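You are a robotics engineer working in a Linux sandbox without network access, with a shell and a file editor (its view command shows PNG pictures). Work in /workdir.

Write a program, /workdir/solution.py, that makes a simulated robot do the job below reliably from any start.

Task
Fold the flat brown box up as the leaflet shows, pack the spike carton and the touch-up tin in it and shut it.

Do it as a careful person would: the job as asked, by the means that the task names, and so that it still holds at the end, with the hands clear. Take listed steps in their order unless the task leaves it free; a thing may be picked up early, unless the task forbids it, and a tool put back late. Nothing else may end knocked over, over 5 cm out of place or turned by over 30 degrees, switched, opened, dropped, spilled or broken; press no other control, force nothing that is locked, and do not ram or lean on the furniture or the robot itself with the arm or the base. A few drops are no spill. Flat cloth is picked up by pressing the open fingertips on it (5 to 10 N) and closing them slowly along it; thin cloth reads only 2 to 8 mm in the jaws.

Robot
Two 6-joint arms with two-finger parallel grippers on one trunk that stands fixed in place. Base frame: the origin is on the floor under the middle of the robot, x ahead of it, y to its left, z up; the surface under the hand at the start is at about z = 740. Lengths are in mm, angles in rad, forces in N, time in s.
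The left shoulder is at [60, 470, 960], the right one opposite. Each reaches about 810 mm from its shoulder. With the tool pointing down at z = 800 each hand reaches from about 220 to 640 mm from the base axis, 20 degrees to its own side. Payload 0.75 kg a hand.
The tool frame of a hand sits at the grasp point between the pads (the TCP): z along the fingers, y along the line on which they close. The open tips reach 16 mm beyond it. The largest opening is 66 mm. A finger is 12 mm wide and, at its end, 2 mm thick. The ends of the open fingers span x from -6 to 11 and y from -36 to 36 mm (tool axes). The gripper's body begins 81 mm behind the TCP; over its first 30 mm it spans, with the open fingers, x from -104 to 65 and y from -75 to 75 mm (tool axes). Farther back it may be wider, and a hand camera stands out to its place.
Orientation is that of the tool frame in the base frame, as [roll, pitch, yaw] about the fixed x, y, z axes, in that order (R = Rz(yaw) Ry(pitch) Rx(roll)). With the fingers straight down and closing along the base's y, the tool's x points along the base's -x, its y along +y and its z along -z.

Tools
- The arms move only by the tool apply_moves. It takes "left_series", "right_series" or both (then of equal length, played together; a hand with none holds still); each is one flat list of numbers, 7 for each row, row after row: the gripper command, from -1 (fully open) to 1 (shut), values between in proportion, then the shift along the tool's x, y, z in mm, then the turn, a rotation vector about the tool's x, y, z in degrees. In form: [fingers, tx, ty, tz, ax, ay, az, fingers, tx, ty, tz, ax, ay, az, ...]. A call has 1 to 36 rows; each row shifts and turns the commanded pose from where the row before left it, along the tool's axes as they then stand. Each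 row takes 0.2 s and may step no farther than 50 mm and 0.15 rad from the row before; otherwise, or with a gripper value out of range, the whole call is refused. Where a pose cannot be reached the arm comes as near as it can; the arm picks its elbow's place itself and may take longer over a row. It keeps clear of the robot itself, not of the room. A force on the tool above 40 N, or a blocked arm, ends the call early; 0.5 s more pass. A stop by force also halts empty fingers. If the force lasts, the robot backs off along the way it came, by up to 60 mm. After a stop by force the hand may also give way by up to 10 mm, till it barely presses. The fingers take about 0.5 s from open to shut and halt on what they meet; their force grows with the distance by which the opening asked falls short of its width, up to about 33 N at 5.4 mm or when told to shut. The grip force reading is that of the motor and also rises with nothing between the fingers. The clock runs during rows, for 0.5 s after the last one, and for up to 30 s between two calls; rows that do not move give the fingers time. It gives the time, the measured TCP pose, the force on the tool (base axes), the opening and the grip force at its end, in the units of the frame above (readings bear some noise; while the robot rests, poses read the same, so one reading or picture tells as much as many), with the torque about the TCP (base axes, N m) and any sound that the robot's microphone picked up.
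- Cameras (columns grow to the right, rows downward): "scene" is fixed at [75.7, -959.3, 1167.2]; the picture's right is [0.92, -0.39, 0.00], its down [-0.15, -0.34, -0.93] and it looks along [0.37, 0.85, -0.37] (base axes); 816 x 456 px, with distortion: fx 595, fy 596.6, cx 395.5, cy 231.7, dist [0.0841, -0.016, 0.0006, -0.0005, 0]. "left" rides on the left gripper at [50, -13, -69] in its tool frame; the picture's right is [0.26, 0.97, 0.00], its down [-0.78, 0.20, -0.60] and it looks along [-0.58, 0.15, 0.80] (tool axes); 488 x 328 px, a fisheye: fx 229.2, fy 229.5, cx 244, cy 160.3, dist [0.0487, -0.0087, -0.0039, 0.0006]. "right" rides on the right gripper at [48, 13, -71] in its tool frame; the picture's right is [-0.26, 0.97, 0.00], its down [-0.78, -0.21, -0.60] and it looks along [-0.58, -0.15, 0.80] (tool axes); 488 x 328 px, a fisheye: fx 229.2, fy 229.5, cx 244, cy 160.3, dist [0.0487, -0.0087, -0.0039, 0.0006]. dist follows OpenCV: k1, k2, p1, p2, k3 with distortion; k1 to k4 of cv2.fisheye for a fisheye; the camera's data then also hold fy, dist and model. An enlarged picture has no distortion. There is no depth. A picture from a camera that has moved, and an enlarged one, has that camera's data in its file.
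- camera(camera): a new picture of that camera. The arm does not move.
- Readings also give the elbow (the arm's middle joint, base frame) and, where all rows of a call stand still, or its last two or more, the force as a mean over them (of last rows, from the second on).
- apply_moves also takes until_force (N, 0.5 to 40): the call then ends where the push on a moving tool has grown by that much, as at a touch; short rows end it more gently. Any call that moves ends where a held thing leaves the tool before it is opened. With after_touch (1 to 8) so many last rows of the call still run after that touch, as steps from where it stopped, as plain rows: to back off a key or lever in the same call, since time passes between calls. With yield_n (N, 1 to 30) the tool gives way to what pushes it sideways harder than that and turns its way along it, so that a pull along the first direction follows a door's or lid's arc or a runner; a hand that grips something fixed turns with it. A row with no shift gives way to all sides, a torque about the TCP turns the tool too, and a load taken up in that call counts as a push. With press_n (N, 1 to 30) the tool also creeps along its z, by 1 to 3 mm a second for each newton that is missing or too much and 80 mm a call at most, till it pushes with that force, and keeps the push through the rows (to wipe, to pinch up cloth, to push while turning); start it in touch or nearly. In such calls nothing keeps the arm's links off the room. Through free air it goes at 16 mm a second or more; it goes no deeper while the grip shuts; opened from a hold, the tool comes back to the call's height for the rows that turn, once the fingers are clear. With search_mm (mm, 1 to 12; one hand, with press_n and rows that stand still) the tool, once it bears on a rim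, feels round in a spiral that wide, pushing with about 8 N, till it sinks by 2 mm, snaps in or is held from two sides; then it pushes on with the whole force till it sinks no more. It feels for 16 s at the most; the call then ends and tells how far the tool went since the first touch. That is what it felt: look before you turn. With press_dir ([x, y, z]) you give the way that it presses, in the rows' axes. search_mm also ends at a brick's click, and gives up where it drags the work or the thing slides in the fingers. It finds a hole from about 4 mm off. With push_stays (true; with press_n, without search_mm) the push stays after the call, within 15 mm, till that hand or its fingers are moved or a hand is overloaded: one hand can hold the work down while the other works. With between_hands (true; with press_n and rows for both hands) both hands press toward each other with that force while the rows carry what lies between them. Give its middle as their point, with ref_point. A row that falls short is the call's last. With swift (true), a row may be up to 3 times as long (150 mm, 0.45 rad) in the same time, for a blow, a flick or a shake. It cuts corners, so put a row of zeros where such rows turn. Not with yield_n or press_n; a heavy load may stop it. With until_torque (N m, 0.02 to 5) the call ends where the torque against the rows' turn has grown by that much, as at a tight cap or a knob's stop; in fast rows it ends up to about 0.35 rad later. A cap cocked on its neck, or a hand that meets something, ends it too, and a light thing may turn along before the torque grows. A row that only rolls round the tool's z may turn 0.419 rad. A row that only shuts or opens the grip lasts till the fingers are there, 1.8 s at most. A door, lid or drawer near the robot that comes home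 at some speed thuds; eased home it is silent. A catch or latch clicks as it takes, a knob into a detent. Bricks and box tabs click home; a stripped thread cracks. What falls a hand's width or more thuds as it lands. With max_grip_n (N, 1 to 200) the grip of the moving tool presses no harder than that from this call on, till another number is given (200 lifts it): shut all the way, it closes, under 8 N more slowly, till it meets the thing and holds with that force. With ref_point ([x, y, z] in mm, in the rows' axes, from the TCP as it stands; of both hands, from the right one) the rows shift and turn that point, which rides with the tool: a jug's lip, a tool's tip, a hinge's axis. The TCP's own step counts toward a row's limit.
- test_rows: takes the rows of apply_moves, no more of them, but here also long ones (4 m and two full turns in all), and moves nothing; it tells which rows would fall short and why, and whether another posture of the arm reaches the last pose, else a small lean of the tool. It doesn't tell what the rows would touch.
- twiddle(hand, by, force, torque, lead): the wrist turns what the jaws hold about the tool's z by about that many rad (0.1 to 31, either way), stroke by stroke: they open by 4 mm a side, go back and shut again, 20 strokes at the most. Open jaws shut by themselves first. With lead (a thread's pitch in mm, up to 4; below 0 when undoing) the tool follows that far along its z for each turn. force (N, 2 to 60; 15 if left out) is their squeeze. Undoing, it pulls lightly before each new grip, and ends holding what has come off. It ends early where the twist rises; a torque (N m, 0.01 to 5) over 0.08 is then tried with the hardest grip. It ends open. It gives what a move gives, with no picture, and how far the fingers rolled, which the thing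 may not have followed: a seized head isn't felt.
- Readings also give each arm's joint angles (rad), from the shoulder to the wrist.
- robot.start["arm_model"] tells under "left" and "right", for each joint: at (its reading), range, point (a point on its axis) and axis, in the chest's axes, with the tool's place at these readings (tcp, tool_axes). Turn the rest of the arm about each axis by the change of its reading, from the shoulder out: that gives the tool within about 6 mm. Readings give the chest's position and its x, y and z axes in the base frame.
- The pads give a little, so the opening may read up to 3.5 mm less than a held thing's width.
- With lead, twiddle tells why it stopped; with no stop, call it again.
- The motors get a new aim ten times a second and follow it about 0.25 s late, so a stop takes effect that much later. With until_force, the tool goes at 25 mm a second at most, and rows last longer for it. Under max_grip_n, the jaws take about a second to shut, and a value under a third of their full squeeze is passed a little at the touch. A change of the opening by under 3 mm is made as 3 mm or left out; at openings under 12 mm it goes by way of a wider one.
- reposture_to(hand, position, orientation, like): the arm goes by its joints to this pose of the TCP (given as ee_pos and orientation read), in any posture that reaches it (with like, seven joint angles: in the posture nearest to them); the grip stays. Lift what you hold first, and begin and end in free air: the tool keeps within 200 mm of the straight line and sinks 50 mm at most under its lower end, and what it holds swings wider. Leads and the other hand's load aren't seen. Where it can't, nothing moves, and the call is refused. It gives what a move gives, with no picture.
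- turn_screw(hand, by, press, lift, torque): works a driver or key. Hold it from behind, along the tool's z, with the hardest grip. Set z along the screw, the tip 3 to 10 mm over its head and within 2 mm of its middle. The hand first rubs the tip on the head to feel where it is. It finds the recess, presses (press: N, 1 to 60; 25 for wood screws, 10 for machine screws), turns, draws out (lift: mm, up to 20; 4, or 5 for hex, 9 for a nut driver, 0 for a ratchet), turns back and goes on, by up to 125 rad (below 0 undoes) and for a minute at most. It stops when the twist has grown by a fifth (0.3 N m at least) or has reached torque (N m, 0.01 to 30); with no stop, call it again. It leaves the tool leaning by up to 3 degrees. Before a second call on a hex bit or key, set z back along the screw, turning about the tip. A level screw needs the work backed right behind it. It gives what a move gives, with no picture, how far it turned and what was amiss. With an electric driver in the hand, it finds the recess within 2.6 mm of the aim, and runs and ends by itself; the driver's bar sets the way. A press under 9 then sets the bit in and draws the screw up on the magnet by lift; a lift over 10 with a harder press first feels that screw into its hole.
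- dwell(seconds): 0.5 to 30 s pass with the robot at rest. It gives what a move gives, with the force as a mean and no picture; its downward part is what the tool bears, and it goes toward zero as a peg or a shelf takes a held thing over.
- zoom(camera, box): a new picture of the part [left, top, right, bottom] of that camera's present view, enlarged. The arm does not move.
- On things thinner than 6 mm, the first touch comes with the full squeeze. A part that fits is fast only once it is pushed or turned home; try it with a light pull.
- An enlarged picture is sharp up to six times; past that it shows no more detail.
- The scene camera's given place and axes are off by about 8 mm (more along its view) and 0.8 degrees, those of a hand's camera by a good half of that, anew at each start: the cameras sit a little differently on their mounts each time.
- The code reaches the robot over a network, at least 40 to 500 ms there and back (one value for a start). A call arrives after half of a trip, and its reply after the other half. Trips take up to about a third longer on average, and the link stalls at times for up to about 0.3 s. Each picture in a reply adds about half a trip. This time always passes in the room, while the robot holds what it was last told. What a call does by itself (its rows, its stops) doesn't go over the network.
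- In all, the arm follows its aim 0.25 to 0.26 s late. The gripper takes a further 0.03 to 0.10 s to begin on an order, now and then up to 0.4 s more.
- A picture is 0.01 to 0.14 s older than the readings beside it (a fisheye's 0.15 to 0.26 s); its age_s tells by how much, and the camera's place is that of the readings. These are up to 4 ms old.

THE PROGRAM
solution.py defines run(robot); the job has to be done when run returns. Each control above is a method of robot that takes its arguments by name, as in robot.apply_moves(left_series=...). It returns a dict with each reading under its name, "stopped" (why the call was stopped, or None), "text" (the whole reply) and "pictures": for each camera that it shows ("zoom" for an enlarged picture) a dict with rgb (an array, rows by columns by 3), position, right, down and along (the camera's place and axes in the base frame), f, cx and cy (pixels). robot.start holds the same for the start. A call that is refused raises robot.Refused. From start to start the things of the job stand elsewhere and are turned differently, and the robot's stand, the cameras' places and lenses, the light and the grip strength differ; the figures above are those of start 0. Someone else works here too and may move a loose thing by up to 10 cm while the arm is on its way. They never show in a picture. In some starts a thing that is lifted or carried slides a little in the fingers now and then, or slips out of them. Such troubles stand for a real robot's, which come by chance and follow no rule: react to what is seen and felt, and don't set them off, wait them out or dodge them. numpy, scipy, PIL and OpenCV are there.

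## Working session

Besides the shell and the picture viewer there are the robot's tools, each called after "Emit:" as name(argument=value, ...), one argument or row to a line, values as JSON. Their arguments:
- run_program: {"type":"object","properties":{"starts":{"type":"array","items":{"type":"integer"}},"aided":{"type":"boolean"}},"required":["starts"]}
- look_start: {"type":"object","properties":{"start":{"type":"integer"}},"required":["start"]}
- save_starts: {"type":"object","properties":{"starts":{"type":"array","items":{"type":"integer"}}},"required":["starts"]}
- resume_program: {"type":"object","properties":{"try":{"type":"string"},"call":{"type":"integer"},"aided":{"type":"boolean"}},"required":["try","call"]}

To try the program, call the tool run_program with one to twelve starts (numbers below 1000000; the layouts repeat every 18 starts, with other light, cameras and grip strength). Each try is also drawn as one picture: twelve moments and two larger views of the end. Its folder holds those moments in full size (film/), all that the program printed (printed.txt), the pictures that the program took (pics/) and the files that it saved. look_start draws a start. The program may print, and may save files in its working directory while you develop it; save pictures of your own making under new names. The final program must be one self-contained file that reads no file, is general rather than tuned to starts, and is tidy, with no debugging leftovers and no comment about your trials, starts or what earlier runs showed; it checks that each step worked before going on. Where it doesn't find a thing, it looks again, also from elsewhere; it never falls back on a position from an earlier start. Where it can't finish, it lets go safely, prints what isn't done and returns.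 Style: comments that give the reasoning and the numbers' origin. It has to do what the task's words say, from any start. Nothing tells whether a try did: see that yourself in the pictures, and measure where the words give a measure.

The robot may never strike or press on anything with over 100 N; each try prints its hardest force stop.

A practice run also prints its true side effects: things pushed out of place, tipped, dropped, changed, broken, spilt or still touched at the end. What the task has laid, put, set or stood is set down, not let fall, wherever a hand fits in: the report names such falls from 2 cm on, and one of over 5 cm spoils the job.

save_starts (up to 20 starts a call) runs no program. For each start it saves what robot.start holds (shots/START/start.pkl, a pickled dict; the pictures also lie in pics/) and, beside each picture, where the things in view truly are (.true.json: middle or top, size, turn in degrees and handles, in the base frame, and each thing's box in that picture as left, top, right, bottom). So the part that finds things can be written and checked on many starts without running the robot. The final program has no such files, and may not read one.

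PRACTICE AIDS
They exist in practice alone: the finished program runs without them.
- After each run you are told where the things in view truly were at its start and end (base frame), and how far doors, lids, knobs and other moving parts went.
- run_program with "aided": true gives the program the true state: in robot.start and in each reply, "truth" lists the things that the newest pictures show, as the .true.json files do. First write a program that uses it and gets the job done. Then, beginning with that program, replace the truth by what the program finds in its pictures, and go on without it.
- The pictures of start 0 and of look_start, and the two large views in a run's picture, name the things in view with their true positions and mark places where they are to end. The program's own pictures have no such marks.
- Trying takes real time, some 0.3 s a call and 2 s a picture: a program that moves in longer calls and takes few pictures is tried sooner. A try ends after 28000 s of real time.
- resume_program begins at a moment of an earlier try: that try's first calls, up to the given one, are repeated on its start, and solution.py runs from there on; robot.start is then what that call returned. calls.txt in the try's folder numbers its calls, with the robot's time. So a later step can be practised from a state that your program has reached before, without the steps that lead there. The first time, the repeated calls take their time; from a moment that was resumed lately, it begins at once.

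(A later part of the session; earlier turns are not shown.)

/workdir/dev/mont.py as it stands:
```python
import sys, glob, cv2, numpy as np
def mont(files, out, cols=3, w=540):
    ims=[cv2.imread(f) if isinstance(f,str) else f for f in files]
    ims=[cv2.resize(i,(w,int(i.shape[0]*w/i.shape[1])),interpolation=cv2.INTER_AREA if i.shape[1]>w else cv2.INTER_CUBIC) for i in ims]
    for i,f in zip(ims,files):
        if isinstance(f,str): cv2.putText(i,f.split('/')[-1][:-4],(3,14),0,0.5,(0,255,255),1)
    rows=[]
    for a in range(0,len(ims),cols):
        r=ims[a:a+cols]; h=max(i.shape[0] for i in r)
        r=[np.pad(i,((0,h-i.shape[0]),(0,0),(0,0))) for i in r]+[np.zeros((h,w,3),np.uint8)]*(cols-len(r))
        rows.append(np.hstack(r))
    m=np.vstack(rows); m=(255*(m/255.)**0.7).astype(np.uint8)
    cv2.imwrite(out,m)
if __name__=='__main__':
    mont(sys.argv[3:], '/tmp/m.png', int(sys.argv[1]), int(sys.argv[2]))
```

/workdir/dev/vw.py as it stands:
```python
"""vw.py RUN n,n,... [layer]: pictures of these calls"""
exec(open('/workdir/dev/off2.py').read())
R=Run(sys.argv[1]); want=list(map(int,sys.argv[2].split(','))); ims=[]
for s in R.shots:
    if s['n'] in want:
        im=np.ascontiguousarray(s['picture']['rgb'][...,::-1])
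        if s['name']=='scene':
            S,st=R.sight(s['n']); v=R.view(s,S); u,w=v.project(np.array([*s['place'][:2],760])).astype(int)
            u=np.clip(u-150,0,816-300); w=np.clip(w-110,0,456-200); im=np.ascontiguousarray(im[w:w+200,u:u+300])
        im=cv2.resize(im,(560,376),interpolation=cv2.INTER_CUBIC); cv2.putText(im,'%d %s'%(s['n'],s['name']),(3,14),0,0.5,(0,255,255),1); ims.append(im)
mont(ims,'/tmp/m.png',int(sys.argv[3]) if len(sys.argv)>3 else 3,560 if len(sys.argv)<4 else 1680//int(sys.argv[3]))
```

```bash
cd /workdir; grep -n "item\|moved" runs/087_start65/log.txt | cut -c1-200 | head -30; cat src/h_items.py src/i_plan2.py
```

```text
2:10 items (495,126,173) (404,221,0) | 
8:14 item spike carton (493,127,173) | 
9:16 item spike carton (492,127,173) | 
13:27 item spike carton (578,213,90) | 
16:31 item touch-up tin (404,220,0) | 
17:36 item touch-up tin (403,220,0) | 
21:47 item touch-up tin (657,249,0) | 
245:468 item spike carton (578,217,92) | 
246:473 item spike carton None | ton(489,181,750,90,0)
248:488 items None (657,256,0) | 
255:498 item spike carton None | 
257:513 items None (657,256,0) | 
264:522 item spike carton None | 
266:537 items None (658,256,0) | 
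273:544 item spike carton None | 
275:559 items None (657,256,0) | 
282:566 item spike carton None | 
284:581 items None (656,256,0) | 
291:589 item spike carton None | 
293:604 items None (658,256,0) | 
300:612 item spike carton None | 
302:627 items None (657,256,0) | 
309:634 item spike carton None | 
311:649 items None (656,255,0) | 

# ---------------------------------------------------------------- the bench and the things on it

# Where the hands look from at first. Fingertip (left hand; the right one mirrors it), way and angle of
# the lean, and the line on which the jaws close.
SURVEY = [(np.array([400, 330, 230]), np.array([0, 1]), 16, np.array([1, 0, 0])),
          (np.array([370, 150, 260]), np.array([-1, 0]), 12, np.array([0, 1, 0])),
          (np.array([350, 120, 170]), np.array([0, -1]), 20, np.array([0, 1, 0]))]
SHIFTS = (0, 0, 0), (50, 15, -10), (-45, 45, 0)     # of these places, to look again from elsewhere
# An item's frame lies under its middle; the jaws close along its y. Sizes as measured in pictures.
CARTON, TIN = 'spike carton', 'touch-up tin'
ITEM_WIDTH, ITEM_HEIGHT = {CARTON: 50.0, TIN: 54.0}, 20.5
ITEM_POINTS = {CARTON: spread(whole([(47.5, -25), (47.5, 25)]), 12) + 18 * UP,
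               TIN: spread([27 * np.array(cs(a)) for a in range(0, 360, 30)], 14) + 18 * UP}
BENCH_X, BENCH_Y = np.arange(180, 760, 5.0), np.arange(-560, 480, 5.0)
BENCH_CELLS = np.stack(np.meshgrid(BENCH_X, BENCH_Y, indexing='ij'), -1)


def on_bench(chart, points):
    """What a chart of the bench says at these points."""
    return pick(chart, (points[..., [1, 0]] - [BENCH_Y[0], BENCH_X[0]]) / 5)


def from_above(views, xs, ys, height, layers):
    """Some layers of the views, laid on a level plane and averaged, and how well each cell was seen."""
    grid = np.stack(np.meshgrid(xs, ys, [TABLE + height], indexing='ij'), -1)[:, :, 0]
    total, weight = 0, 1e-9
    for view in views:
        uv, ray = view.project(grid), grid - view.T[:3, 3]
        # Near, steep views count most: they are sharp, and tall things hide little in them.
        w = pick(view.known, uv) * (ray[..., 2] / dot(ray, ray) * 300) ** 4 * (ray @ view.T[:3, 2] > 0)
        total, weight = total + pick(np.dstack(layers(view)), uv).reshape(*w.shape, -1) * w[..., None], weight + w
    return total / weight[..., None], weight


def item_marks(name, x, y):
    """The tests for an item at these points of its frame: (layer, where it is high, where it is low)."""
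    if name == TIN:
        r = np.hypot(x, y)
        return [(0, r < 21, (r > 22) & (r < 30))]
    top, near = (abs(x) < 47.5) & (abs(y) < 25), (abs(x) < 56) & (abs(y) < 33)
    stripe = top & (y > 9)
    return [(0, stripe, near & ~stripe & (y > 0)), (1, top & ~stripe, near & ~top | stripe)]


def find_item(views, name, xs, ys, yaws):
    """The best place for an item on this grid, and how well it fits. The tin's lid is blue; the
    carton is white with a blue stripe along one side."""
    step = xs[1] - xs[0]
    pad = step * np.arange(1, int(66 / step))
    wide = [np.r_[v[0] - pad[::-1], v, v[-1] + pad] for v in (xs, ys)]
    layers = lambda view: [np.clip(-view.tint / 0.6 - 0.3, 0, 1), np.clip(view.light / 0.5, -1.5, 1)]
    picture = from_above(views, *wide, ITEM_HEIGHT, layers)[0].astype(np.float32)
    u, v = np.meshgrid(*[np.r_[-pad[::-1], 0, pad]] * 2, indexing='ij')
    best = -1.0, None
    for yaw in yaws if name == CARTON else [0]:
        c, s = cs(yaw)
        scores = [cv2.matchTemplate(np.ascontiguousarray(picture[..., layer]), np.float32(high / high.sum() - low / low.sum()), cv2.TM_CCORR)
                  for layer, high, low in item_marks(name, c * u + s * v, c * v - s * u)]
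        score = np.prod(np.clip(scores, 0, 1), 0) ** (1 / len(scores))
        i, j = np.unravel_index(score.argmax(), score.shape)
        best = max(best, (score[i, j], (xs[i], ys[j], yaw)), key=lambda entry: entry[0])
    return best


def locate_item(views, name, near=None, within=0):
    """The pose of an item, looked for near a place or all over the bench; None if it does not show."""
    xs, ys = (np.arange(190, 700, 4.0), np.arange(-540, 460, 4.0)) if near is None else (v + np.arange(-within, within + 1, 4.0) for v in near[:2])
    x, y, yaw = find_item(views, name, xs, ys, range(0, 360, 10))[1]
    fine = np.arange(-6, 6.1, 1.0)
    score, place = find_item(views, name, x + fine, y + fine, yaw + 1.5 * fine)
    return on_table(*place) if score > 0.5 else None       # a whole item scores 0.6 to 0.9, other things 0.4 at most


def bare(view):
    """The pixels that look like bench, grey and even, and those far enough from the robot's outline to tell."""
    contrast = cv2.morphologyEx(cv2.GaussianBlur(view.light, (0, 0), 1.0), cv2.MORPH_GRADIENT, np.ones((5, 5), np.uint8))
    tells = cv2.erode(view.known, np.ones((9, 9), np.uint8))
    return [tells * ((abs(view.tint) < 0.35) & (view.light > -0.5) & (contrast < 0.13)), tells]


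def bench_map(views, covered):
    """For each cell its distance from the rim of the free bench, and points of the fixtures at that rim.

    covered: points of the box and the items, under which the bench is free too."""
    share, weight = from_above(views, BENCH_X, BENCH_Y, 0, bare)
    free, weight = np.uint8(share[..., 0] > 0.5 * share[..., 1]), weight * share[..., 1]
    for x, y, z in covered:
        cv2.circle(free, (round((y - BENCH_Y[0]) / 5), round((x - BENCH_X[0]) / 5)), 4 if z < TABLE + 6 else 6, 1, -1)
    _, labels, stats, _ = cv2.connectedComponentsWithStats(cv2.morphologyEx(free, cv2.MORPH_OPEN, np.ones((7, 7), np.uint8)))
    free = binary_fill_holes(labels == 1 + stats[1:, cv2.CC_STAT_AREA].argmax())
    # Beyond the bench's left end is air. The leaflet and the rack stand at the back; neither is tall at its foot.
    end = BENCH_Y[free[(BENCH_X > 300) & (BENCH_X < 550)].mean(0) > 0.5].max()
    x, y = np.meshgrid(BENCH_X, BENCH_Y, indexing='ij')
    depth = 5 * distance_transform_edt(~free) * ((x > 450) & (y < end - 30) & (weight > 1e-2))
    fixtures = [np.c_[x[ring], y[ring], np.full(ring.sum(), TABLE + z)][::3]
                for z, inside in ((30, 10), (95, 35)) for ring in [(depth >= inside) & (depth < inside + 5)]]
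    return np.float32(5 * distance_transform_edt(np.pad(free, 1))[1:-1, 1:-1]), np.vstack(fixtures)

# ---------------------------------------------------------------- moving the box and the items

# Where the box's floor should lie for each kind of work (x, y, yaw), found by searching the margins
# above. The first two hold whichever way the lid points; the others are mirrored if it points left.
STATIONS = {'near side': (415, -50, 14), 'far side': (357, -105, 4), 'ears': (372, 2, 0), 'lid': (398, 120, 0),
            'flap': (398, 180, 0), 'shut': (400, 15, 0)}
SIDES_UP = {'side+': 90, 'side-': 90}
TRAY = {**SIDES_UP, **dict.fromkeys(('front', 'top', 'inner', 'front ear+', 'front ear-', 'back ear+', 'back ear-'), 90)}
SHAPES = {'near side': {}, 'far side': {}, 'ears': SIDES_UP, 'lid': TRAY, 'flap': TRAY, 'shut': TRAY}
MIDDLE = pose(np.eye(3), [0, 70, 0])


def sides(B):
    """The tags of the side nearer to the robot and of the farther one."""
    return '-+' if B[1, 1] > 0 else '+-'


def station(name, B):
    x, y, yaw = STATIONS[name]
    if B[1, 1] < 0:
        return on_table(x, y, 180 + yaw)
    return on_table(x, y, yaw) if 'side' in name else on_table(x, -y, -yaw)


def gliding(A, B, share):
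    """The box on its way from A to B, turning about the middle of the blank."""
    return between(A @ MIDDLE, B @ MIDDLE, share) @ inv(MIDDLE)


def plan_slide(B, angles, things, to, bench):
    """For each hand a spot on the flat-lying card to press on and its orientation (base frame), and where
    the box will be. Two hands steer it; where only one reaches or has room, that drags it 100 mm of the way."""
    tipped = angles['floor'] > 10
    ys = [230] if tipped else [-30, 20, 110, 140, 170, 230, 270] + [-170, -110] * (angles['front'] < 5)
    # A fingertip that slips would catch in the slits beside the walls, so only floor and lid are used off their middle.
    spots = np.array([(x, y, CARD) for x in (0, -55, 55) for y in ys if x == 0 or abs(y) < 100 or y > 150])
    shift = (to @ MIDDLE - B @ MIDDLE)[:3, 3]
    best = -15.0, None
    for end, count in (to, 2), (moved(B, shift * min(1, 100 / np.linalg.norm(shift))), 1):
        places = [gliding(B, end, share) for share in (0, 0.5, 1)]
        points = [np.vstack([xf(P, card(angles)), things]) for P in places]
        tips = np.array([xf(P, spots) for P in places])
        # Best are spots on the middle line, near the shoulder and 150 mm or more from the point that the box
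        # turns about, or the other fingertip has to overcome the friction of both. All need the bench under them.
        radius = np.linalg.norm(tips[2] - tips[0], axis=1) / np.radians(abs(place_of(inv(B) @ end)[2]) + 1e-3)
        cost = {h: np.maximum(np.linalg.norm(tips - SHOULDER[h], axis=-1).max(0) - 580, 0) / 8 + abs(spots[:, 0]) / 20
                + np.maximum(150 - radius, 0) / 12 + 99 * (on_bench(bench, tips).min(0) < 12) for h in HANDS}
        if count == 2:
            span = (spots[:, None, 1] - spots[None, :, 1]) * np.sign(B[1, 1])
            both = np.add.outer(*cost.values()) + abs(span - 290) / 60 + 99 * (span < 190)
            choices = [(both[i, j], {'left': i, 'right': j}) for i, j in np.ndindex(both.shape)]
        else:
            choices = [(cost[h][i], {h: i}) for h in HANDS for i in range(len(spots))]
        for price, choice in sorted(choices, key=lambda entry: entry[0])[:30]:
            m, balls, found = 20.0, None, {}
            for hand, i in choice.items():
                k, R = poker(hand, tips[:, i], points, balls, best[0] + price) if m - price > best[0] else (m, None)
                if R is None:
                    break
                m, found[hand] = min(m, k), (spots[i], R)
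                balls = [body(hand, pose(R, tip - TIP * R[:, 2]), SHUT) for tip in tips[:, i]]
            else:
                best = max(best, (m - price, (found, end)), key=lambda entry: entry[0])
        if best[1]:
            break
    return best


def plan_carry(name, start, targets, points):
    """Hand, grip (the tool in the item's frame) and the item's poses on the way to one of the targets.

    The item stays level, and as low as the things under its way allow, in case it slips."""
    grips, costs = [], []
    for tilt, side, flip in product((0, -12, 12, -22, 22, -32, 32), (0, -7, 7) if name == CARTON else (0,), (1, -1)):
        z = rot([1, 0, 0], side) @ lean([1, 0], tilt)
        grips.append(tip_pose([7 * z[0], 0, 5 + abs(side) / 2], z, [0, flip, 0]))
        costs.append(abs(tilt) / 8 + 1.5 * abs(side))
    ways, efforts, share = [], [], np.r_[0, np.linspace(0, 1, 11), 1]
    for target, bow in product(targets, (0, -0.2, 0.2, -0.4, 0.4)):
        line = target[:3, 3] - start[:3, 3]
        path = start[:3, 3] + np.outer(share, line) + np.outer(bow * np.sin(np.pi * share), cross(UP, line))
        under = cdist(path[:, :2], points[:, :2]) < (68 if name == CARTON else 52)
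        height = np.where(under, points[:, 2], TABLE + CARD).max(1) + 11
        path[1:-1, 2] = np.max([height[:-2], height[1:-1], height[2:]], 0)
        yaws = [(place_of(start)[2], place_of(target)[2])] if name == CARTON else product(range(0, 180, 30), range(0, 360, 30))
        for first, last in yaws:
            for turn in (last - first) % 360, (last - first) % 360 - 360:
                if abs(turn) <= (250 if name == CARTON else 120):
                    c, s = cs(first + share * turn)
                    way = np.tile(np.eye(4), (len(share), 1, 1))
                    way[:, 0, 0], way[:, 0, 1], way[:, 1, 0], way[:, 1, 1], way[:, :3, 3] = c, -s, s, c, path
                    ways.append(way)
                    efforts.append(abs(turn) / 60 + 3 * abs(bow) + (path[:, 2].mean() - TABLE) / 15)
    best, tools = (-15.0, None), np.array(ways)[:, None] @ np.array(grips)[:, None]
    cost = np.add.outer(efforts, costs)
    for hand in HANDS:
        bound = np.minimum(ease(hand, tools).min(-1), 25) - cost
        for k in np.argsort(-bound, None)[:150]:
            i, j = np.unravel_index(k, bound.shape)
            if bound[i, j] > best[0] and np.abs(np.diff(joints(hand, tools[i, j])[5])).max() < 150:
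                balls = body(hand, tools[i, j], OPEN)
                m = min(bound[i, j], min(room(balls).min(), gap(balls, points).min() + 15) - cost[i, j])
                best = max(best, (m, (hand, grips[j], ways[i])), key=lambda entry: entry[0])
    return best


def berths(B, name, carton):
    """Where an item may go in the box; the tin takes the side that the carton has left."""
    if name == CARTON:
        return [B @ pose(rot(UP, yaw), [x, 12, CARD]) for x in (-26, 26) for yaw in (-90, 90)]
    return [B @ pose(np.eye(3), [-35 * np.sign((inv(B) @ carton)[0, 3]), 12, CARD])]


def plan_pack(B, angles, things, name, start, carton):
    things = things[cdist(things[:, :2], xf(start, ITEM_POINTS[name])[:, :2]).min(1) > 1]
    return plan_carry(name, start, berths(B, name, carton), np.vstack([xf(B, card(angles)), things]))


def slack_chart(points):
    """For each cell of the bench how far it is outside the area that these points cover; below 0 within it."""
    free = KDTree(points[:, :2]).query(BENCH_CELLS)[0] > 12
    return np.float32(5 * (distance_transform_edt(free) - distance_transform_edt(~free)) + 10)


def taken_up(B, first):
    """Points of the bench that the box and the fingers need at this station, at later ones and in between."""
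    names, points = list(STATIONS)[list(STATIONS).index(first):], []
    near, far = sides(B)
    worked = {'near side': ['side' + near], 'far side': ['side' + far], 'ears': ['inner'], 'lid': ['wing+', 'wing-'], 'flap': ['flap']}
    for name in names:
        to, outline = station(name, B), card(SHAPES[name], above=-9)
        points += [xf(gliding(B, to, share), outline[::2]) for share in np.linspace(0, 1, 5)]
        points += [xf(to, SPREAD[panel] + 22 * np.array([*PANELS[panel][2], 0])) for panel in worked.get(name, ())]
        B = to
    return np.vstack(points)


def parking_places(name, start, slack):
    """Poses at which the item lies where `slack` is largest and that a hand reaches, the best first."""
    cells, beyond = BENCH_CELLS, lambda h, p: np.maximum(np.linalg.norm(p - SHOULDER[h][:2], axis=-1) - 570, 0) ** 2 / 700
    cost = np.min([beyond(h, cells) + beyond(h, start[:2, 3]) for h in HANDS], 0) + np.linalg.norm(cells - start[:2, 3], axis=-1) / 100
    u, v = np.meshgrid(*[np.arange(-55, 56, 5)] * 2, indexing='ij')
    found = []
    for yaw in range(0, 180, 30) if name == CARTON else [0]:
        c, s = cs(yaw)
        shape = (abs(c * u + s * v) <= 48) & (abs(c * v - s * u) <= 26) if name == CARTON else np.hypot(u, v) <= 28
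        score = np.minimum(cv2.erode(slack, np.uint8(shape)), 20) - cost
        for _ in range(2 if name == CARTON else 4):
            best = np.unravel_index(score.argmax(), score.shape)
            found.append((score[best], on_table(*cells[best], yaw)))
            score[np.linalg.norm(cells - cells[best], axis=-1) < 40] = -999
    return sorted(found, key=lambda entry: -entry[0])
```

```bash
cd /workdir; sed -n 240,250p runs/087_start65/log.txt | cut -c1-300; ls runs/087_start65/pics | tail -150 | head -40; python3 dev/vw.py 087_start65 473,477,481,488
```

```text
462 look all 1.00/524 err(0,5,0) d(-1,-3,0) [] be+-4 | box(404,-26,-1)d(-1,-2,0)

462 ==== spike carton  t=950 real=995
462 plan m=11 left | 
462 carry spike carton 10.9 L(-4,169,218)(-3,0,-3) w66 f(-6,6,-3) (378,-8,89) | 
468 item spike carton (578,217,92) | 
473 item spike carton None | ton(489,181,750,90,0)
473 trouble the spike carton is not where it was | 
488 items None (657,256,0) | 
488 look survey 1.00/1502 err(1,4,0) d(1,-1,0) [] be+-4 | 
492 look all 1.00/526 err(0,5,0) d(-1,1,0) [] | 
548_right.json
548_right.png
550_left.json
550_left.png
551_right.json
551_right.png
553_left.json
553_left.png
554_right.json
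554_right.png
555_scene.json
555_scene.png
557_left.json
557_left.png
558_right.json
558_right.png
559_scene.json
559_scene.png
564_left.json
564_left.png
571_left.json
571_left.png
572_right.json
572_right.png
574_left.json
574_left.png
575_right.json
575_right.png
577_left.json
577_left.png
578_right.json
578_right.png
579_scene.json
579_scene.png
581_left.json
581_left.png
582_right.json
582_right.png
583_scene.json
583_scene.png
```

View /tmp/m.png

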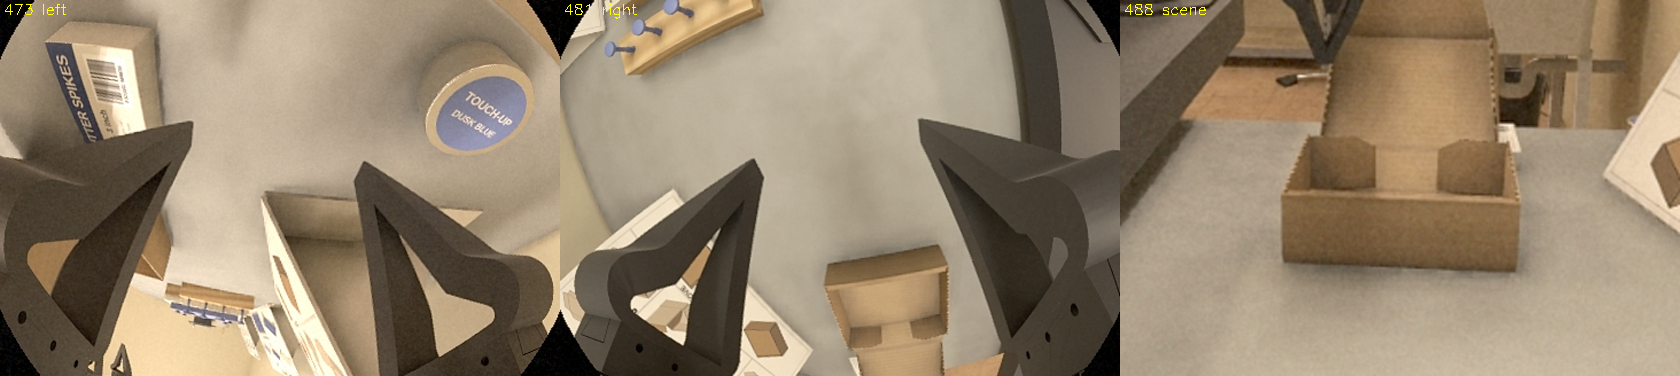

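```bash
cd /workdir; cat dev/vw.py; sed -n 460,492p runs/087_start65/calls.txt | cut -c1-160
```

```text
"""vw.py RUN n,n,... [layer]: pictures of these calls"""
exec(open('/workdir/dev/off2.py').read())
R=Run(sys.argv[1]); want=list(map(int,sys.argv[2].split(','))); ims=[]
for s in R.shots:
    if s['n'] in want:
        im=np.ascontiguousarray(s['picture']['rgb'][...,::-1])
        if s['name']=='scene':
            S,st=R.sight(s['n']); v=R.view(s,S); u,w=v.project(np.array([*s['place'][:2],760])).astype(int)
            u=np.clip(u-150,0,816-300); w=np.clip(w-110,0,456-200); im=np.ascontiguousarray(im[w:w+200,u:u+300])
        im=cv2.resize(im,(560,376),interpolation=cv2.INTER_CUBIC); cv2.putText(im,'%d %s'%(s['n'],s['name']),(3,14),0,0.5,(0,255,255),1); ims.append(im)
mont(ims,'/tmp/m.png',int(sys.argv[3]) if len(sys.argv)>3 else 3,560 if len(sys.argv)<4 else 1680//int(sys.argv[3]))
460 949.7 s camera
461 950.0 s camera
462 950.2 s camera
463 959.3 s apply_moves
464 960.3 s apply_moves
465 961.4 s apply_moves
466 962.4 s apply_moves
467 963.5 s apply_moves
468 963.6 s camera
469 966.3 s apply_moves
470 967.3 s apply_moves
471 968.4 s apply_moves
472 969.4 s apply_moves
473 969.6 s camera
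474 971.5 s apply_moves
475 974.6 s apply_moves
476 976.3 s apply_moves
477 977.2 s apply_moves
478 980.3 s apply_moves
479 983.4 s apply_moves
480 983.6 s camera
481 983.8 s camera
482 987.6 s apply_moves
483 987.8 s camera
484 988.0 s camera
485 990.0 s apply_moves
486 990.2 s camera
487 990.4 s camera
488 990.6 s camera
489 998.7 s apply_moves
490 998.9 s camera
491 999.1 s camera
492 999.4 s camera
```

```bash
cd /workdir; cat dev/off2.py; cat src/e_vision.py | sed -n 1,113p; python3 dev/vw.py 087_start65 480,483,486,490,498,505,508,511,515
```

```text
"""Offline access to a run's shots with the saved filter state: load(run) -> shots; mkview(shot, state)"""
import sys, glob, pickle, time, json
sys.path.insert(0, '/workdir/dev')
from mont import mont
SRC = ''.join(open(f).read() for f in sorted(glob.glob('/workdir/src/[a-z]_*.py'))); open('/tmp/all.py', 'w').write(SRC)
exec(compile(SRC, '/tmp/all.py', 'exec'))
np.set_printoptions(precision=1, suppress=True, linewidth=200)
def I(v): return '(' + ','.join('%d' % round(float(k)) for k in v) + ')'
class FA:
    def __init__(s): s.frame = np.eye(4); s.offset = {h: np.zeros(6) for h in HANDS}; s.cur = None
    def read(s, h): r = s.cur['read']; return pose(Rotation.from_euler('xyz', r[h + '_orientation']).as_matrix(), r[h + '_ee_pos'])
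    def camera(s, camera): return {'pictures': {camera: s.cur['picture']}}
class Run:
    def __init__(s, run):
        s.dir = (glob.glob(f'/workdir/runs/{run}') or sorted(glob.glob(f'/workdir/runs/{run}_*')))[-1]; s.shots = pickle.load(open(s.dir + '/shots.pkl', 'rb')); s.states = pickle.load(open(s.dir + '/states.pkl', 'rb'))
    def sight(s, n):
        k = max([k for k in s.states if k < n] or [min(s.states)]); st = s.states[k]; A = FA(); S = Sight(A, A)
        S.__dict__.update(pickle.loads(pickle.dumps(st['sight']))); return S, st
    def view(s, shot, S=None):
        S = S or s.sight(shot['n'])[0]; S.arms.cur = shot; return S.view(shot['name'])

# ---------------------------------------------------------------- seeing

CARD_TINT = 0.45                # log(red / blue) of the card, over that of the bench
CORNERS = np.array([[9.7, -33, 15.3], [9.7, 33, 15.3]])     # corners of the open fingertips nearest the camera


def pick(image, uv):
    """Image values at pixel positions of any shape; 0 outside."""
    flat = np.ascontiguousarray(uv, np.float32).reshape(-1, 2)
    rows = np.pad(flat, ((0, 512 - len(flat) % 512), (0, 0))).reshape(-1, 512, 2)
    values = cv2.remap(image, rows, None, cv2.INTER_LINEAR)
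    return values.reshape(-1, *image.shape[2:])[:len(flat)].reshape(uv.shape[:-1] + image.shape[2:])


class View:
    """One picture. `given` is where its camera is said to be, T where it is believed to be."""

    def __init__(self, name, picture, tool, bench=None):
        self.name, self.lens, self.tool = name, picture, tool
        self.T = self.given = pose(np.column_stack([picture[k] for k in ('right', 'down', 'along')]), picture['position'])
        rgb = cv2.GaussianBlur(picture['rgb'].astype(np.float32), (0, 0), 0.7) + 2
        self.size = rgb.shape[:2]
        tint, light = np.log(rgb[..., 0] / rgb[..., 2]), np.log(rgb.mean(2))
        self.bench = self.bench_colour(tint, light) if bench is None else bench
        self.tint, self.light = (tint - self.bench[0]) / CARD_TINT, light - self.bench[1]
        # The robot is dark grey and hides what is behind it. Shaded card is as dark, but the redder for it,
        # the print on the items is blue, and thin dark lines are the card's cut edges.
        dark = (self.light < np.where(self.tint > -0.6, -0.85, -2)) & (self.tint + self.light < 0)
        dark = cv2.morphologyEx(np.uint8(dark), cv2.MORPH_OPEN, np.ones((5, 5), np.uint8))
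        self.known = 1 - cv2.dilate(dark, np.ones((5, 5), np.uint8)).astype(np.float32)
        self.card = np.clip(self.tint, 0, 1)
        self.vote = (2 * self.card - 1) * self.known

    def bench_colour(self, tint, light):
        """The bench is the least red of the large, bright areas in front of the robot."""
        grid = np.stack(np.meshgrid(np.arange(220, 640, 8), np.arange(-380, 200, 8), [TABLE]), -1).reshape(-1, 3)
        uv = self.project(grid)
        uv = uv[((uv > 2) & (uv < np.array(self.size[::-1]) - 3)).all(1)]
        tints, lights = pick(tint, uv), pick(light, uv)
        bright = lights > np.percentile(lights, 80) - 0.6
        grey = bright & (np.abs(tints - np.percentile(tints[bright], 15)) < 0.1)
        return np.median(tints[grey]), np.median(lights[grey])

    def project(self, points, T=None):
        x, y, z = np.moveaxis(xf(inv(self.T if T is None else T), points), -1, 0)
        lens, k = self.lens, self.lens.get('dist')
        if lens.get('model') == 'fisheye':
            r = np.hypot(x, y) + 1e-9
            t = np.minimum(np.arctan2(r, z), 1.6)
            t2 = t * t
            scale = t * (1 + t2 * (k[0] + t2 * (k[1] + t2 * (k[2] + t2 * k[3])))) / r
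            x, y = x * scale, y * scale
        else:
            x, y = x / np.maximum(z, 1), y / np.maximum(z, 1)
            if k is not None:
                r2 = np.minimum(x * x + y * y, 1.5)
                scale = 1 + r2 * (k[0] + r2 * (k[1] + r2 * k[4]))
                x, y = (x * scale + 2 * k[2] * x * y + k[3] * (r2 + 2 * x * x),
                        y * scale + k[2] * (r2 + 2 * y * y) + 2 * k[3] * x * y)
        return np.stack([lens['cx'] + lens['f'] * x, lens['cy'] + lens.get('fy', lens['f']) * y], -1)

    def cover(self, where):
        """The pixels that the card would cover."""
        mask = np.zeros(self.size, np.uint8)
        for T, points in zip(where, RINGS):
            low, high = (np.clip(16 * self.project(xf(T, points + z * UP)), -1e5, 1e5) for z in (0, CARD))
            for ring in (low, (low + high) / 2, high):
                cv2.fillPoly(mask, [ring.astype(np.int32)], 1, shift=4)
        return mask.astype(np.float32)

    def outline(self, where):
        """The card's silhouette: panels, flat points, pixels, outward normals and pixels per mm."""
        a, b, c = (self.project(lying(where, RIM_PANEL, RIM + step)) for step in (0, CARD * UP, RIM_WAY))
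        scale = np.linalg.norm(c - a, axis=1, keepdims=True) + 1e-9
        normal = (c - a)[:, ::-1] * [1, -1] / scale
        mask, found = self.cover(where), []
        for n in (normal, -normal):
            outer = (dot(b - a, n) > 0)[:, None]
            uv = np.where(outer, b, a)
            free = pick(mask, uv[:, None] + n[:, None] * np.array([2.0, 4.0, 6.0])[:, None]).max(1) < 0.3
            found.append(np.c_[RIM_PANEL, RIM + outer * CARD * UP, uv, n, scale][free & (pick(mask, uv - n) > 0.5)])
        found = np.vstack(found)
        return found[:, 0].astype(int), found[:, 1:4], found[:, 4:6], found[:, 6:8], found[:, 8]

    def edges(self, uv, normal, reach):
        """Along each normal: how far off the step from card to bench lies, if there is one, and if it could show."""
        steps = np.arange(-reach - 4, reach + 5)
        line = uv[:, None] + normal[:, None] * steps[:, None]
        values, known = pick(self.card, line), pick(self.known, line)
        n = 2 * reach + 3
        drop = sum(values[:, 3 - i:3 - i + n] - values[:, 3 + i:3 + i + n] for i in (1, 2, 3)) / 3
        clear = np.min([known[:, i:i + n] for i in range(7)], 0) > 0.5
        rank = np.where(clear, drop * (1 - 0.4 * (steps[3:-3] / reach) ** 2), 0)[:, 1:-1]
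        rows, best = np.arange(len(uv)), rank.argmax(1) + 1
        before, peak, after = (drop[rows, best + i] for i in (-1, 0, 1))
        fine = np.clip(0.5 * (before - after) / np.minimum(before - 2 * peak + after, -1e-3), -1, 1)
        return steps[3:-3][best] + fine, clear[rows, best] & (peak > 0.35), clear[:, reach + 1]


    def fingertips(self, others):
        """The top corners of the open fingers, which stay dark wedges whatever passes behind them."""
        light = np.max([view.light for view in [self] + others], 0)
        corners = []
        for guess, way in zip(self.project(xf(self.tool, CORNERS)), ((0.5, -0.87), (-0.35, -0.94))):
            u, v = (guess - (45, 40)).astype(int)
            patch = cv2.resize(np.exp(light[v:v + 85, u:u + 90]), None, fx=4, fy=4)
            dark, bright = np.percentile(patch, [4, 60])
            _, labels, stats, _ = cv2.connectedComponentsWithStats((patch < 0.6 * dark + 0.4 * bright).astype(np.uint8))
            pixels = np.argwhere(labels == 1 + stats[1:, cv2.CC_STAT_AREA].argmax())[:, ::-1]
            out = pixels @ way
            corners.append((pixels[out > out.max() - 1].mean(0) + 0.5) / 4 - 0.5 + (u, v))
        return np.array(corners)
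```

View /tmp/m.png

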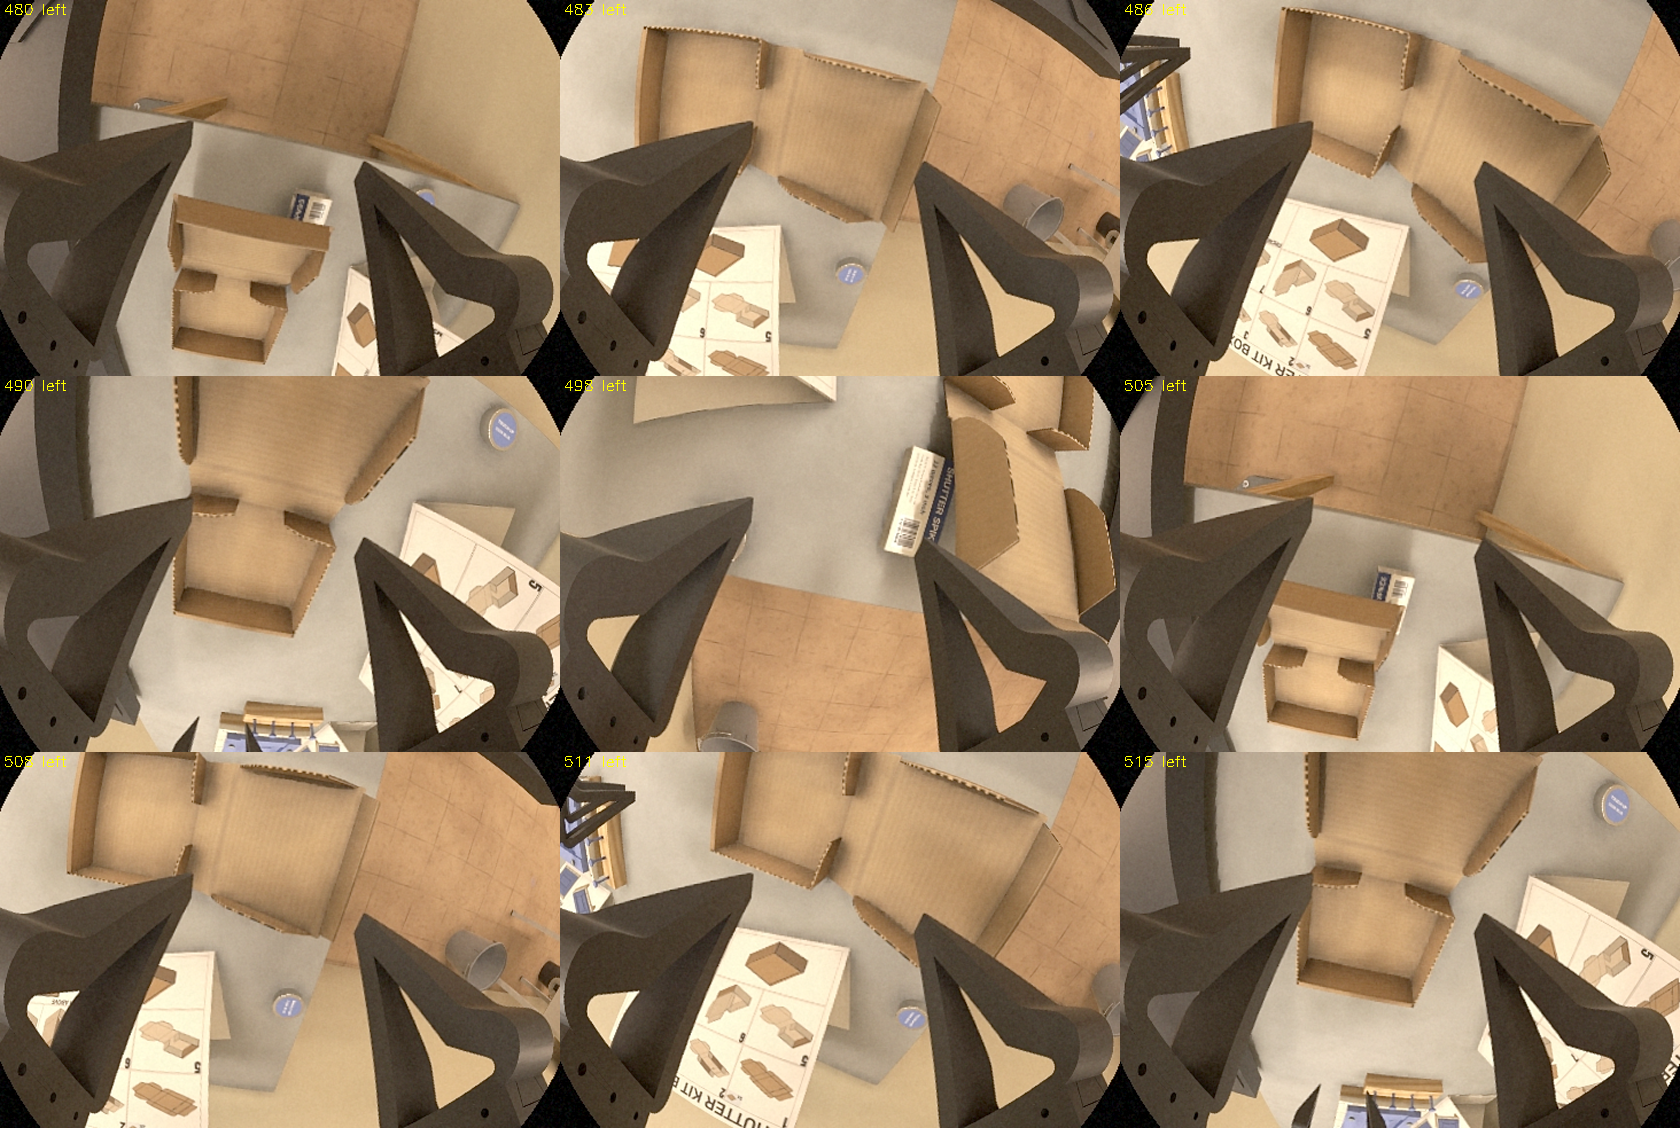

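```bash
cd /workdir; grep -n -B14 -A12 "^102 trouble" runs/087_start71/log.txt | cut -c1-230; echo; grep -n -B6 -A12 "^477 trouble" runs/087_start60/log.txt | cut -c1-230; echo; grep -n -A32 "==== spike carton" runs/087_start55/log.txt | cut -c1-200 | head -34
```

```text
31-69 slid L(75,-204,3)(-7,-4,0) w0 f(-10,4,12) R(7,110,4)(4,6,0) w0 f(6,9,11) | box(433,-65,-179)d(13,-18,6)
32-70 slid L(112,-213,3)(-8,-5,0) w0 f(-9,2,11) R(6,90,4)(3,6,0) w0 f(4,11,9) | box(422,-48,-173)d(11,-17,6)
33-78 look all 0.99/627 err(5,-6,1) d(-8,2,-5) [] | box(419,-43,-172)d(2,-5,1)
34-78 slide 18.5 (415,-50,-166) (0,-110) (0,270) | 
35-80 look left 0.96/146 err(4,-6,1) d(1,0,0) | 
36-84 slid L(4,-113,2)(-3,-1,0) w0 f(-10,8,9) R(2,270,4)(5,0,0) w0 f(11,1,14) | box(417,-43,-171)d(2,0,1)
37-85 slid L(10,-114,2)(-3,-1,0) w0 f(-9,8,9) R(-2,269,4)(6,-1,0) w0 f(8,0,8) | box(414,-42,-169)d(3,-1,2)
38-86 slid L(14,-114,2)(-5,-2,0) w0 f(-9,6,10) R(-7,268,4)(6,0,0) w0 f(10,1,11) | box(413,-42,-168)d(1,0,1)
39-94 look all 0.98/632 err(4,-6,0) d(0,-2,0) [] | box(410,-42,-166)d(3,-1,2)
40-94 plan m=16 right along(86,-36) side0 flip1 | 
41-96 look right 1.00/97 err(4,-6,0) d(0,0,0) | 
42-99 hold L(-14,-41,3)(0,-5,-1) w0 f(6,-5,24) | 
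43-100 level 0.5 | 
44-101 edge R(107,-32,7)(1,6,0) w66 f(11,5,8) | 
45:102 trouble stopped in row 6 (left hand): the force on the tool passed its limit at 40 N (the readings are from after the stop); the commanded pose is now the measured one | box(415,-39,-166)d(-6,-2,0)
46-117 items (585,136,2) (225,-419,0) | 
47-117 look survey 0.99/1312 err(5,-5,1) d(-7,-2,1) [S+=0 fe+=0 be+=0] | 
48-121 look all 0.98/633 err(3,-6,1) d(2,1,0) [S+=2 fe+=2 be+=2] | 
49-
50-121 ==== near side  t=178 real=169
51-121 plan m=16 right along(86,-36) side0 flip1 | 
52-123 look right 1.00/95 err(3,-5,1) d(0,0,0) | 
53-126 hold L(-15,-41,4)(-1,-5,-1) w0 f(1,2,28) | box(414,-37,-166)d(0,-2,0)
54-127 level 0.1 | 
55-128 edge R(107,-31,8)(1,7,0) w66 f(13,7,7) | 
56-129 push R(106,-32,8)(2,6,0) w66 f(22,6,3) | 
57-130 lifted R(74,-32,56)(-13,6,13) w66 f(7,0,5) | S+=65 box(417,-35,-166)d(-3,-1,0)

247-471 down L(37,13,7)(-1,1,0) w53 f(-6,9,8) | tin(440,-13,753,0,0)
248-474 item touch-up tin (444,-11,0) | 
249-
250-474 ==== lid shut  t=1032 real=1034
251-474 plan m=35 left | 
252-477 look right 0.58/84 err(6,9,-5) d(0,0,0) | 
253:477 trouble the box is not where it was | 
254-492 items (382,-9,88) (444,-9,0) | 
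255-492 look survey 1.00/1660 err(3,4,0) d(-2,-5,5) [] | 
256-496 look all 1.00/554 err(3,5,0) d(0,1,0) [] | 
257-
258-496 ==== lid shut  t=1068 real=1076
259-496 plan m=28 left | 
260-498 look right 1.00/83 err(3,5,0) d(0,0,0) | 
261-500 ready R(0,-85,43)(0,2,1) w0 f(-4,-3,2) L(28,303,51)(1,-1,3) w64 f(1,1,2) | 
262-502 close L(32,74,82)(5,5,2) w64 f(-4,5,3) | BW=90 L=34 be+=90 be-=90 box(402,-31,2)d(1,-1,-1)
263-503 close L(30,58,64)(3,1,1) w64 f(-3,5,3) | L=59
264-504 up R(-1,-79,123)(-1,-1,-1) w0 f(-6,-3,1) L(28,56,64)(1,-1,1) w64 f(-2,4,3) | box(401,-33,2)d(-1,-2,0) tin(440,-16,753,0,0)
265-505 tuck R(0,-71,112)(0,1,2) w0 f(-4,-3,3) L(26,53,64)(-1,-4,1) w64 f(0,3,4) | LF=84 box(401,-35,2)d(0,-2,0) ton(378,-16,753,87,0)

242:463 ==== spike carton  t=1028 real=993
243-463 plan m=10 left | 
244-463 carry spike carton 10.2 L(-4,168,222)(0,-1,-3) w66 f(-6,6,-2) (381,-11,88) | 
245-468 item spike carton (632,199,178) | 
246-473 item spike carton (632,200,178) | 
247-476 felt L(220,230,4)(-1,1,0) w65 f(-7,4,9) | 
248-478 grip L(221,230,4)(0,0,-1) w49 f(1,0,2) | 
249-481 down L(-27,12,8)(-1,3,0) w49 f(-2,3,8) | ton(370,-13,753,88,0)
250-484 item spike carton (382,-29,88) | box(398,-29,-2)d(2,-2,0)
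251-
252:484 ==== spike carton  t=1072 real=1018
253-484 plan m=14 right | 
254-484 carry spike carton 13.7 R(-29,-307,196)(0,0,6) w66 f(1,1,0) (433,-13,88) | 
255-491 item spike carton (381,-10,88) | 
256-491 carry spike carton 13.7 R(-26,-6,91)(-1,-1,-3) w66 f(-2,-2,-2) (433,-13,88) | 
257-496 item spike carton (381,-11,87) | 
258-500 item spike carton (380,-11,87) | 
259-503 felt R(-25,12,3)(2,-1,0) w66 f(-2,-2,8) | 
260-505 grip R(-23,12,4)(4,-1,-1) w49 f(1,1,2) | box(396,-28,-2)d(-2,1,0) ton(376,-15,753,87,0)
261-508 down R(27,10,3)(1,-3,0) w49 f(-4,-4,9) | ton(426,-19,753,88,0)
262-511 item spike carton (437,-14,87) | box(399,-28,-2)d(3,0,0)
263-
264-511 ==== touch-up tin  t=1122 real=1055
265-511 plan m=21 right | 
266-511 carry touch-up tin 21.1 R(28,12,80)(2,-1,-4) w60 f(2,1,-5) (372,-11,150) | 
267-517 item touch-up tin (247,-313,0) | 
268-521 item touch-up tin (247,-313,0) | 
269-524 felt R(-148,-290,10)(5,3,0) w66 f(0,0,3) | 
270-526 grip R(-150,-290,10)(4,3,-1) w52 f(3,1,0) | tin(236,-311,751,0,0)
271-529 down R(-35,13,13)(1,0,0) w52 f(2,1,4) | tin(363,-13,754,0,0)
272-532 item touch-up tin (370,-9,0) | 
273-
274-532 ==== lid shut  t=1163 real=1081
275-532 plan m=35 left | 
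```

```bash
cd /workdir; grep -n "====\|slide\|park\|carry\|moved\|trouble" runs/087_start67/log.txt | cut -c1-150 | head -50
```

```text
5:10 ==== near side  t=12 real=16
6:10 park spike carton 14.7 -76.4 | 
7:10 carry spike carton 21.3 L(253,-299,167)(1,1,0) w66 f(-7,3,-1) (575,140,0) | 
10:19 trouble the spike carton has moved | 
15:38 ==== near side  t=58 real=53
16:38 park spike carton -15.7 -40.5 | 
17:38 carry spike carton -0.3 L(169,-262,167)(-3,-1,4) w66 f(10,-6,-2) (575,140,0) | 
24:62 park touch-up tin 2.4 -109.5 | 
25:62 carry touch-up tin 17.0 L(47,-389,87)(0,0,0) w60 f(0,0,-5) (595,60,-30) | 
32:87 slide 20.0 (480,-148,162) (0,20) | 
38:103 slide 6.4 (415,-50,-166) (0,-170) (0,110) | 
44:119 slide 17.8 (415,-50,-166) (0,-170) (0,20) | 
63:161 ==== far side  t=288 real=241
64:161 slide 19.8 (357,-105,-176) (0,-170) (0,110) | 
83:203 ==== back ear+  t=381 real=318
91:220 ==== back ear-  t=426 real=354
99:237 ==== front ear+  t=472 real=388
100:237 slide 18.7 (372,2,180) (0,-110) (0,170) | 
113:270 ==== front ear-  t=546 real=450
121:287 ==== front bent  t=587 real=481
135:308 ==== front wall  t=631 real=517
169:353 ==== tabs  t=725 real=599
178:368 ==== back wall  t=761 real=622
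179:368 slide 19.8 (398,120,180) (0,-30) (0,270) | 
185:384 slide 19.8 (398,120,180) (0,-30) (0,270) | 
207:427 ==== wing+  t=881 real=722
220:454 moved spike carton (598,151,2) | 
222:454 ==== wing-  t=951 real=822
236:481 ==== flap  t=1032 real=924
248:506 ==== lid up  t=1101 real=1023
256:521 ==== tabs again  t=1144 real=1069
265:536 ==== spike carton  t=1186 real=1103
270:548 carry spike carton 2.6 L(0,-154,163)(0,1,2) w66 f(-6,5,-2) (374,4,-90) | 
272:551 carry spike carton 11.7 L(-200,-133,82)(1,0,-2) w66 f(9,-5,1) (426,4,-90) | 
280:575 ==== touch-up tin  t=1268 real=1170
282:575 carry touch-up tin 8.1 L(-26,13,85)(0,-1,-1) w60 f(-2,2,-4) (365,4,30) | 
290:598 ==== lid shut  t=1309 real=1194
```

```bash
cd /workdir; cat dev/mk.sh dev/final.sh; cat dev/ed.py; sed -n 1,200p dev/devjob.py 2>/dev/null | head -120; ls dev | tr '\n' ' '
```

```text
#!/bin/bash
# mk.sh ["python for CFG.update(...)"] [extra dev file]: src/* plus dev parts -> solution.py
cd /workdir; cat src/[a-z]_*.py dev/z_dev.py dev/x3.py $2 > solution.py; echo "CFG.update($1)" >> solution.py; python3 -m py_compile solution.py
#!/bin/bash
# final.sh: the clean program -> solution.py
cd /workdir; python3 - <<'P'
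import glob,re
s=''.join(open(f).read() for f in sorted(glob.glob('src/[a-z]_*.py')))
s=s.replace("    def note(self, *words):\n        pass\n\n","")
s=re.sub(r"except (\w+) as trouble:\n( +)self\.note\([^\n]*\n(?!\2)",r"except \1:\n\2pass\n",s)
s=re.sub(r"(?m)^ +self\.note\(.*\n","",s)
assert 'note(' not in s
open('solution.py','w').write(s)
P
python3 -m py_compile solution.py; wc solution.py
def S(f,a,b):
    f=f if '/' in f else '/workdir/src/'+f; s=open(f).read(); assert s.count(a)==1,(f,a,s.count(a)); open(f,'w').write(s.replace(a,b))
def C(f,a,z,b):
    f=f if '/' in f else '/workdir/src/'+f; s=open(f).read(); i=s.index(a); j=s.index(z,i) if z else len(s); open(f,'w').write(s[:i]+b+s[j:])
arms.py arms_old.py base.py benches.pkl bm.py curve.py dry.py dry.sh dry2.py e1.py e10.py e11.py e12.py e13.py e14.py e15.py e16.py e17.py e18.py e19.py e2.py e20.py e21.py e22.py e23.py e24.py e25.py e26.py e27.py e28.py e29.py e3.py e30.py e31.py e4.py e5.py e6.py e7.py e8.py e9.py ed.py ev.py ev.sh ev_items.py evs.py final.sh geo.py holds.py iset.py iv.py job.py job_old.py last.sh lg.sh lib.py mk.sh mkset.py mont.py off.py off2.py plan.py rc.py rec.py s1.pkl s2.pkl s3.pkl s4.pkl s5.pkl s6.pkl show.sh slides.py sum.sh vlib.py vw.py x1.py x2.py x3.py z_dev.py 
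```

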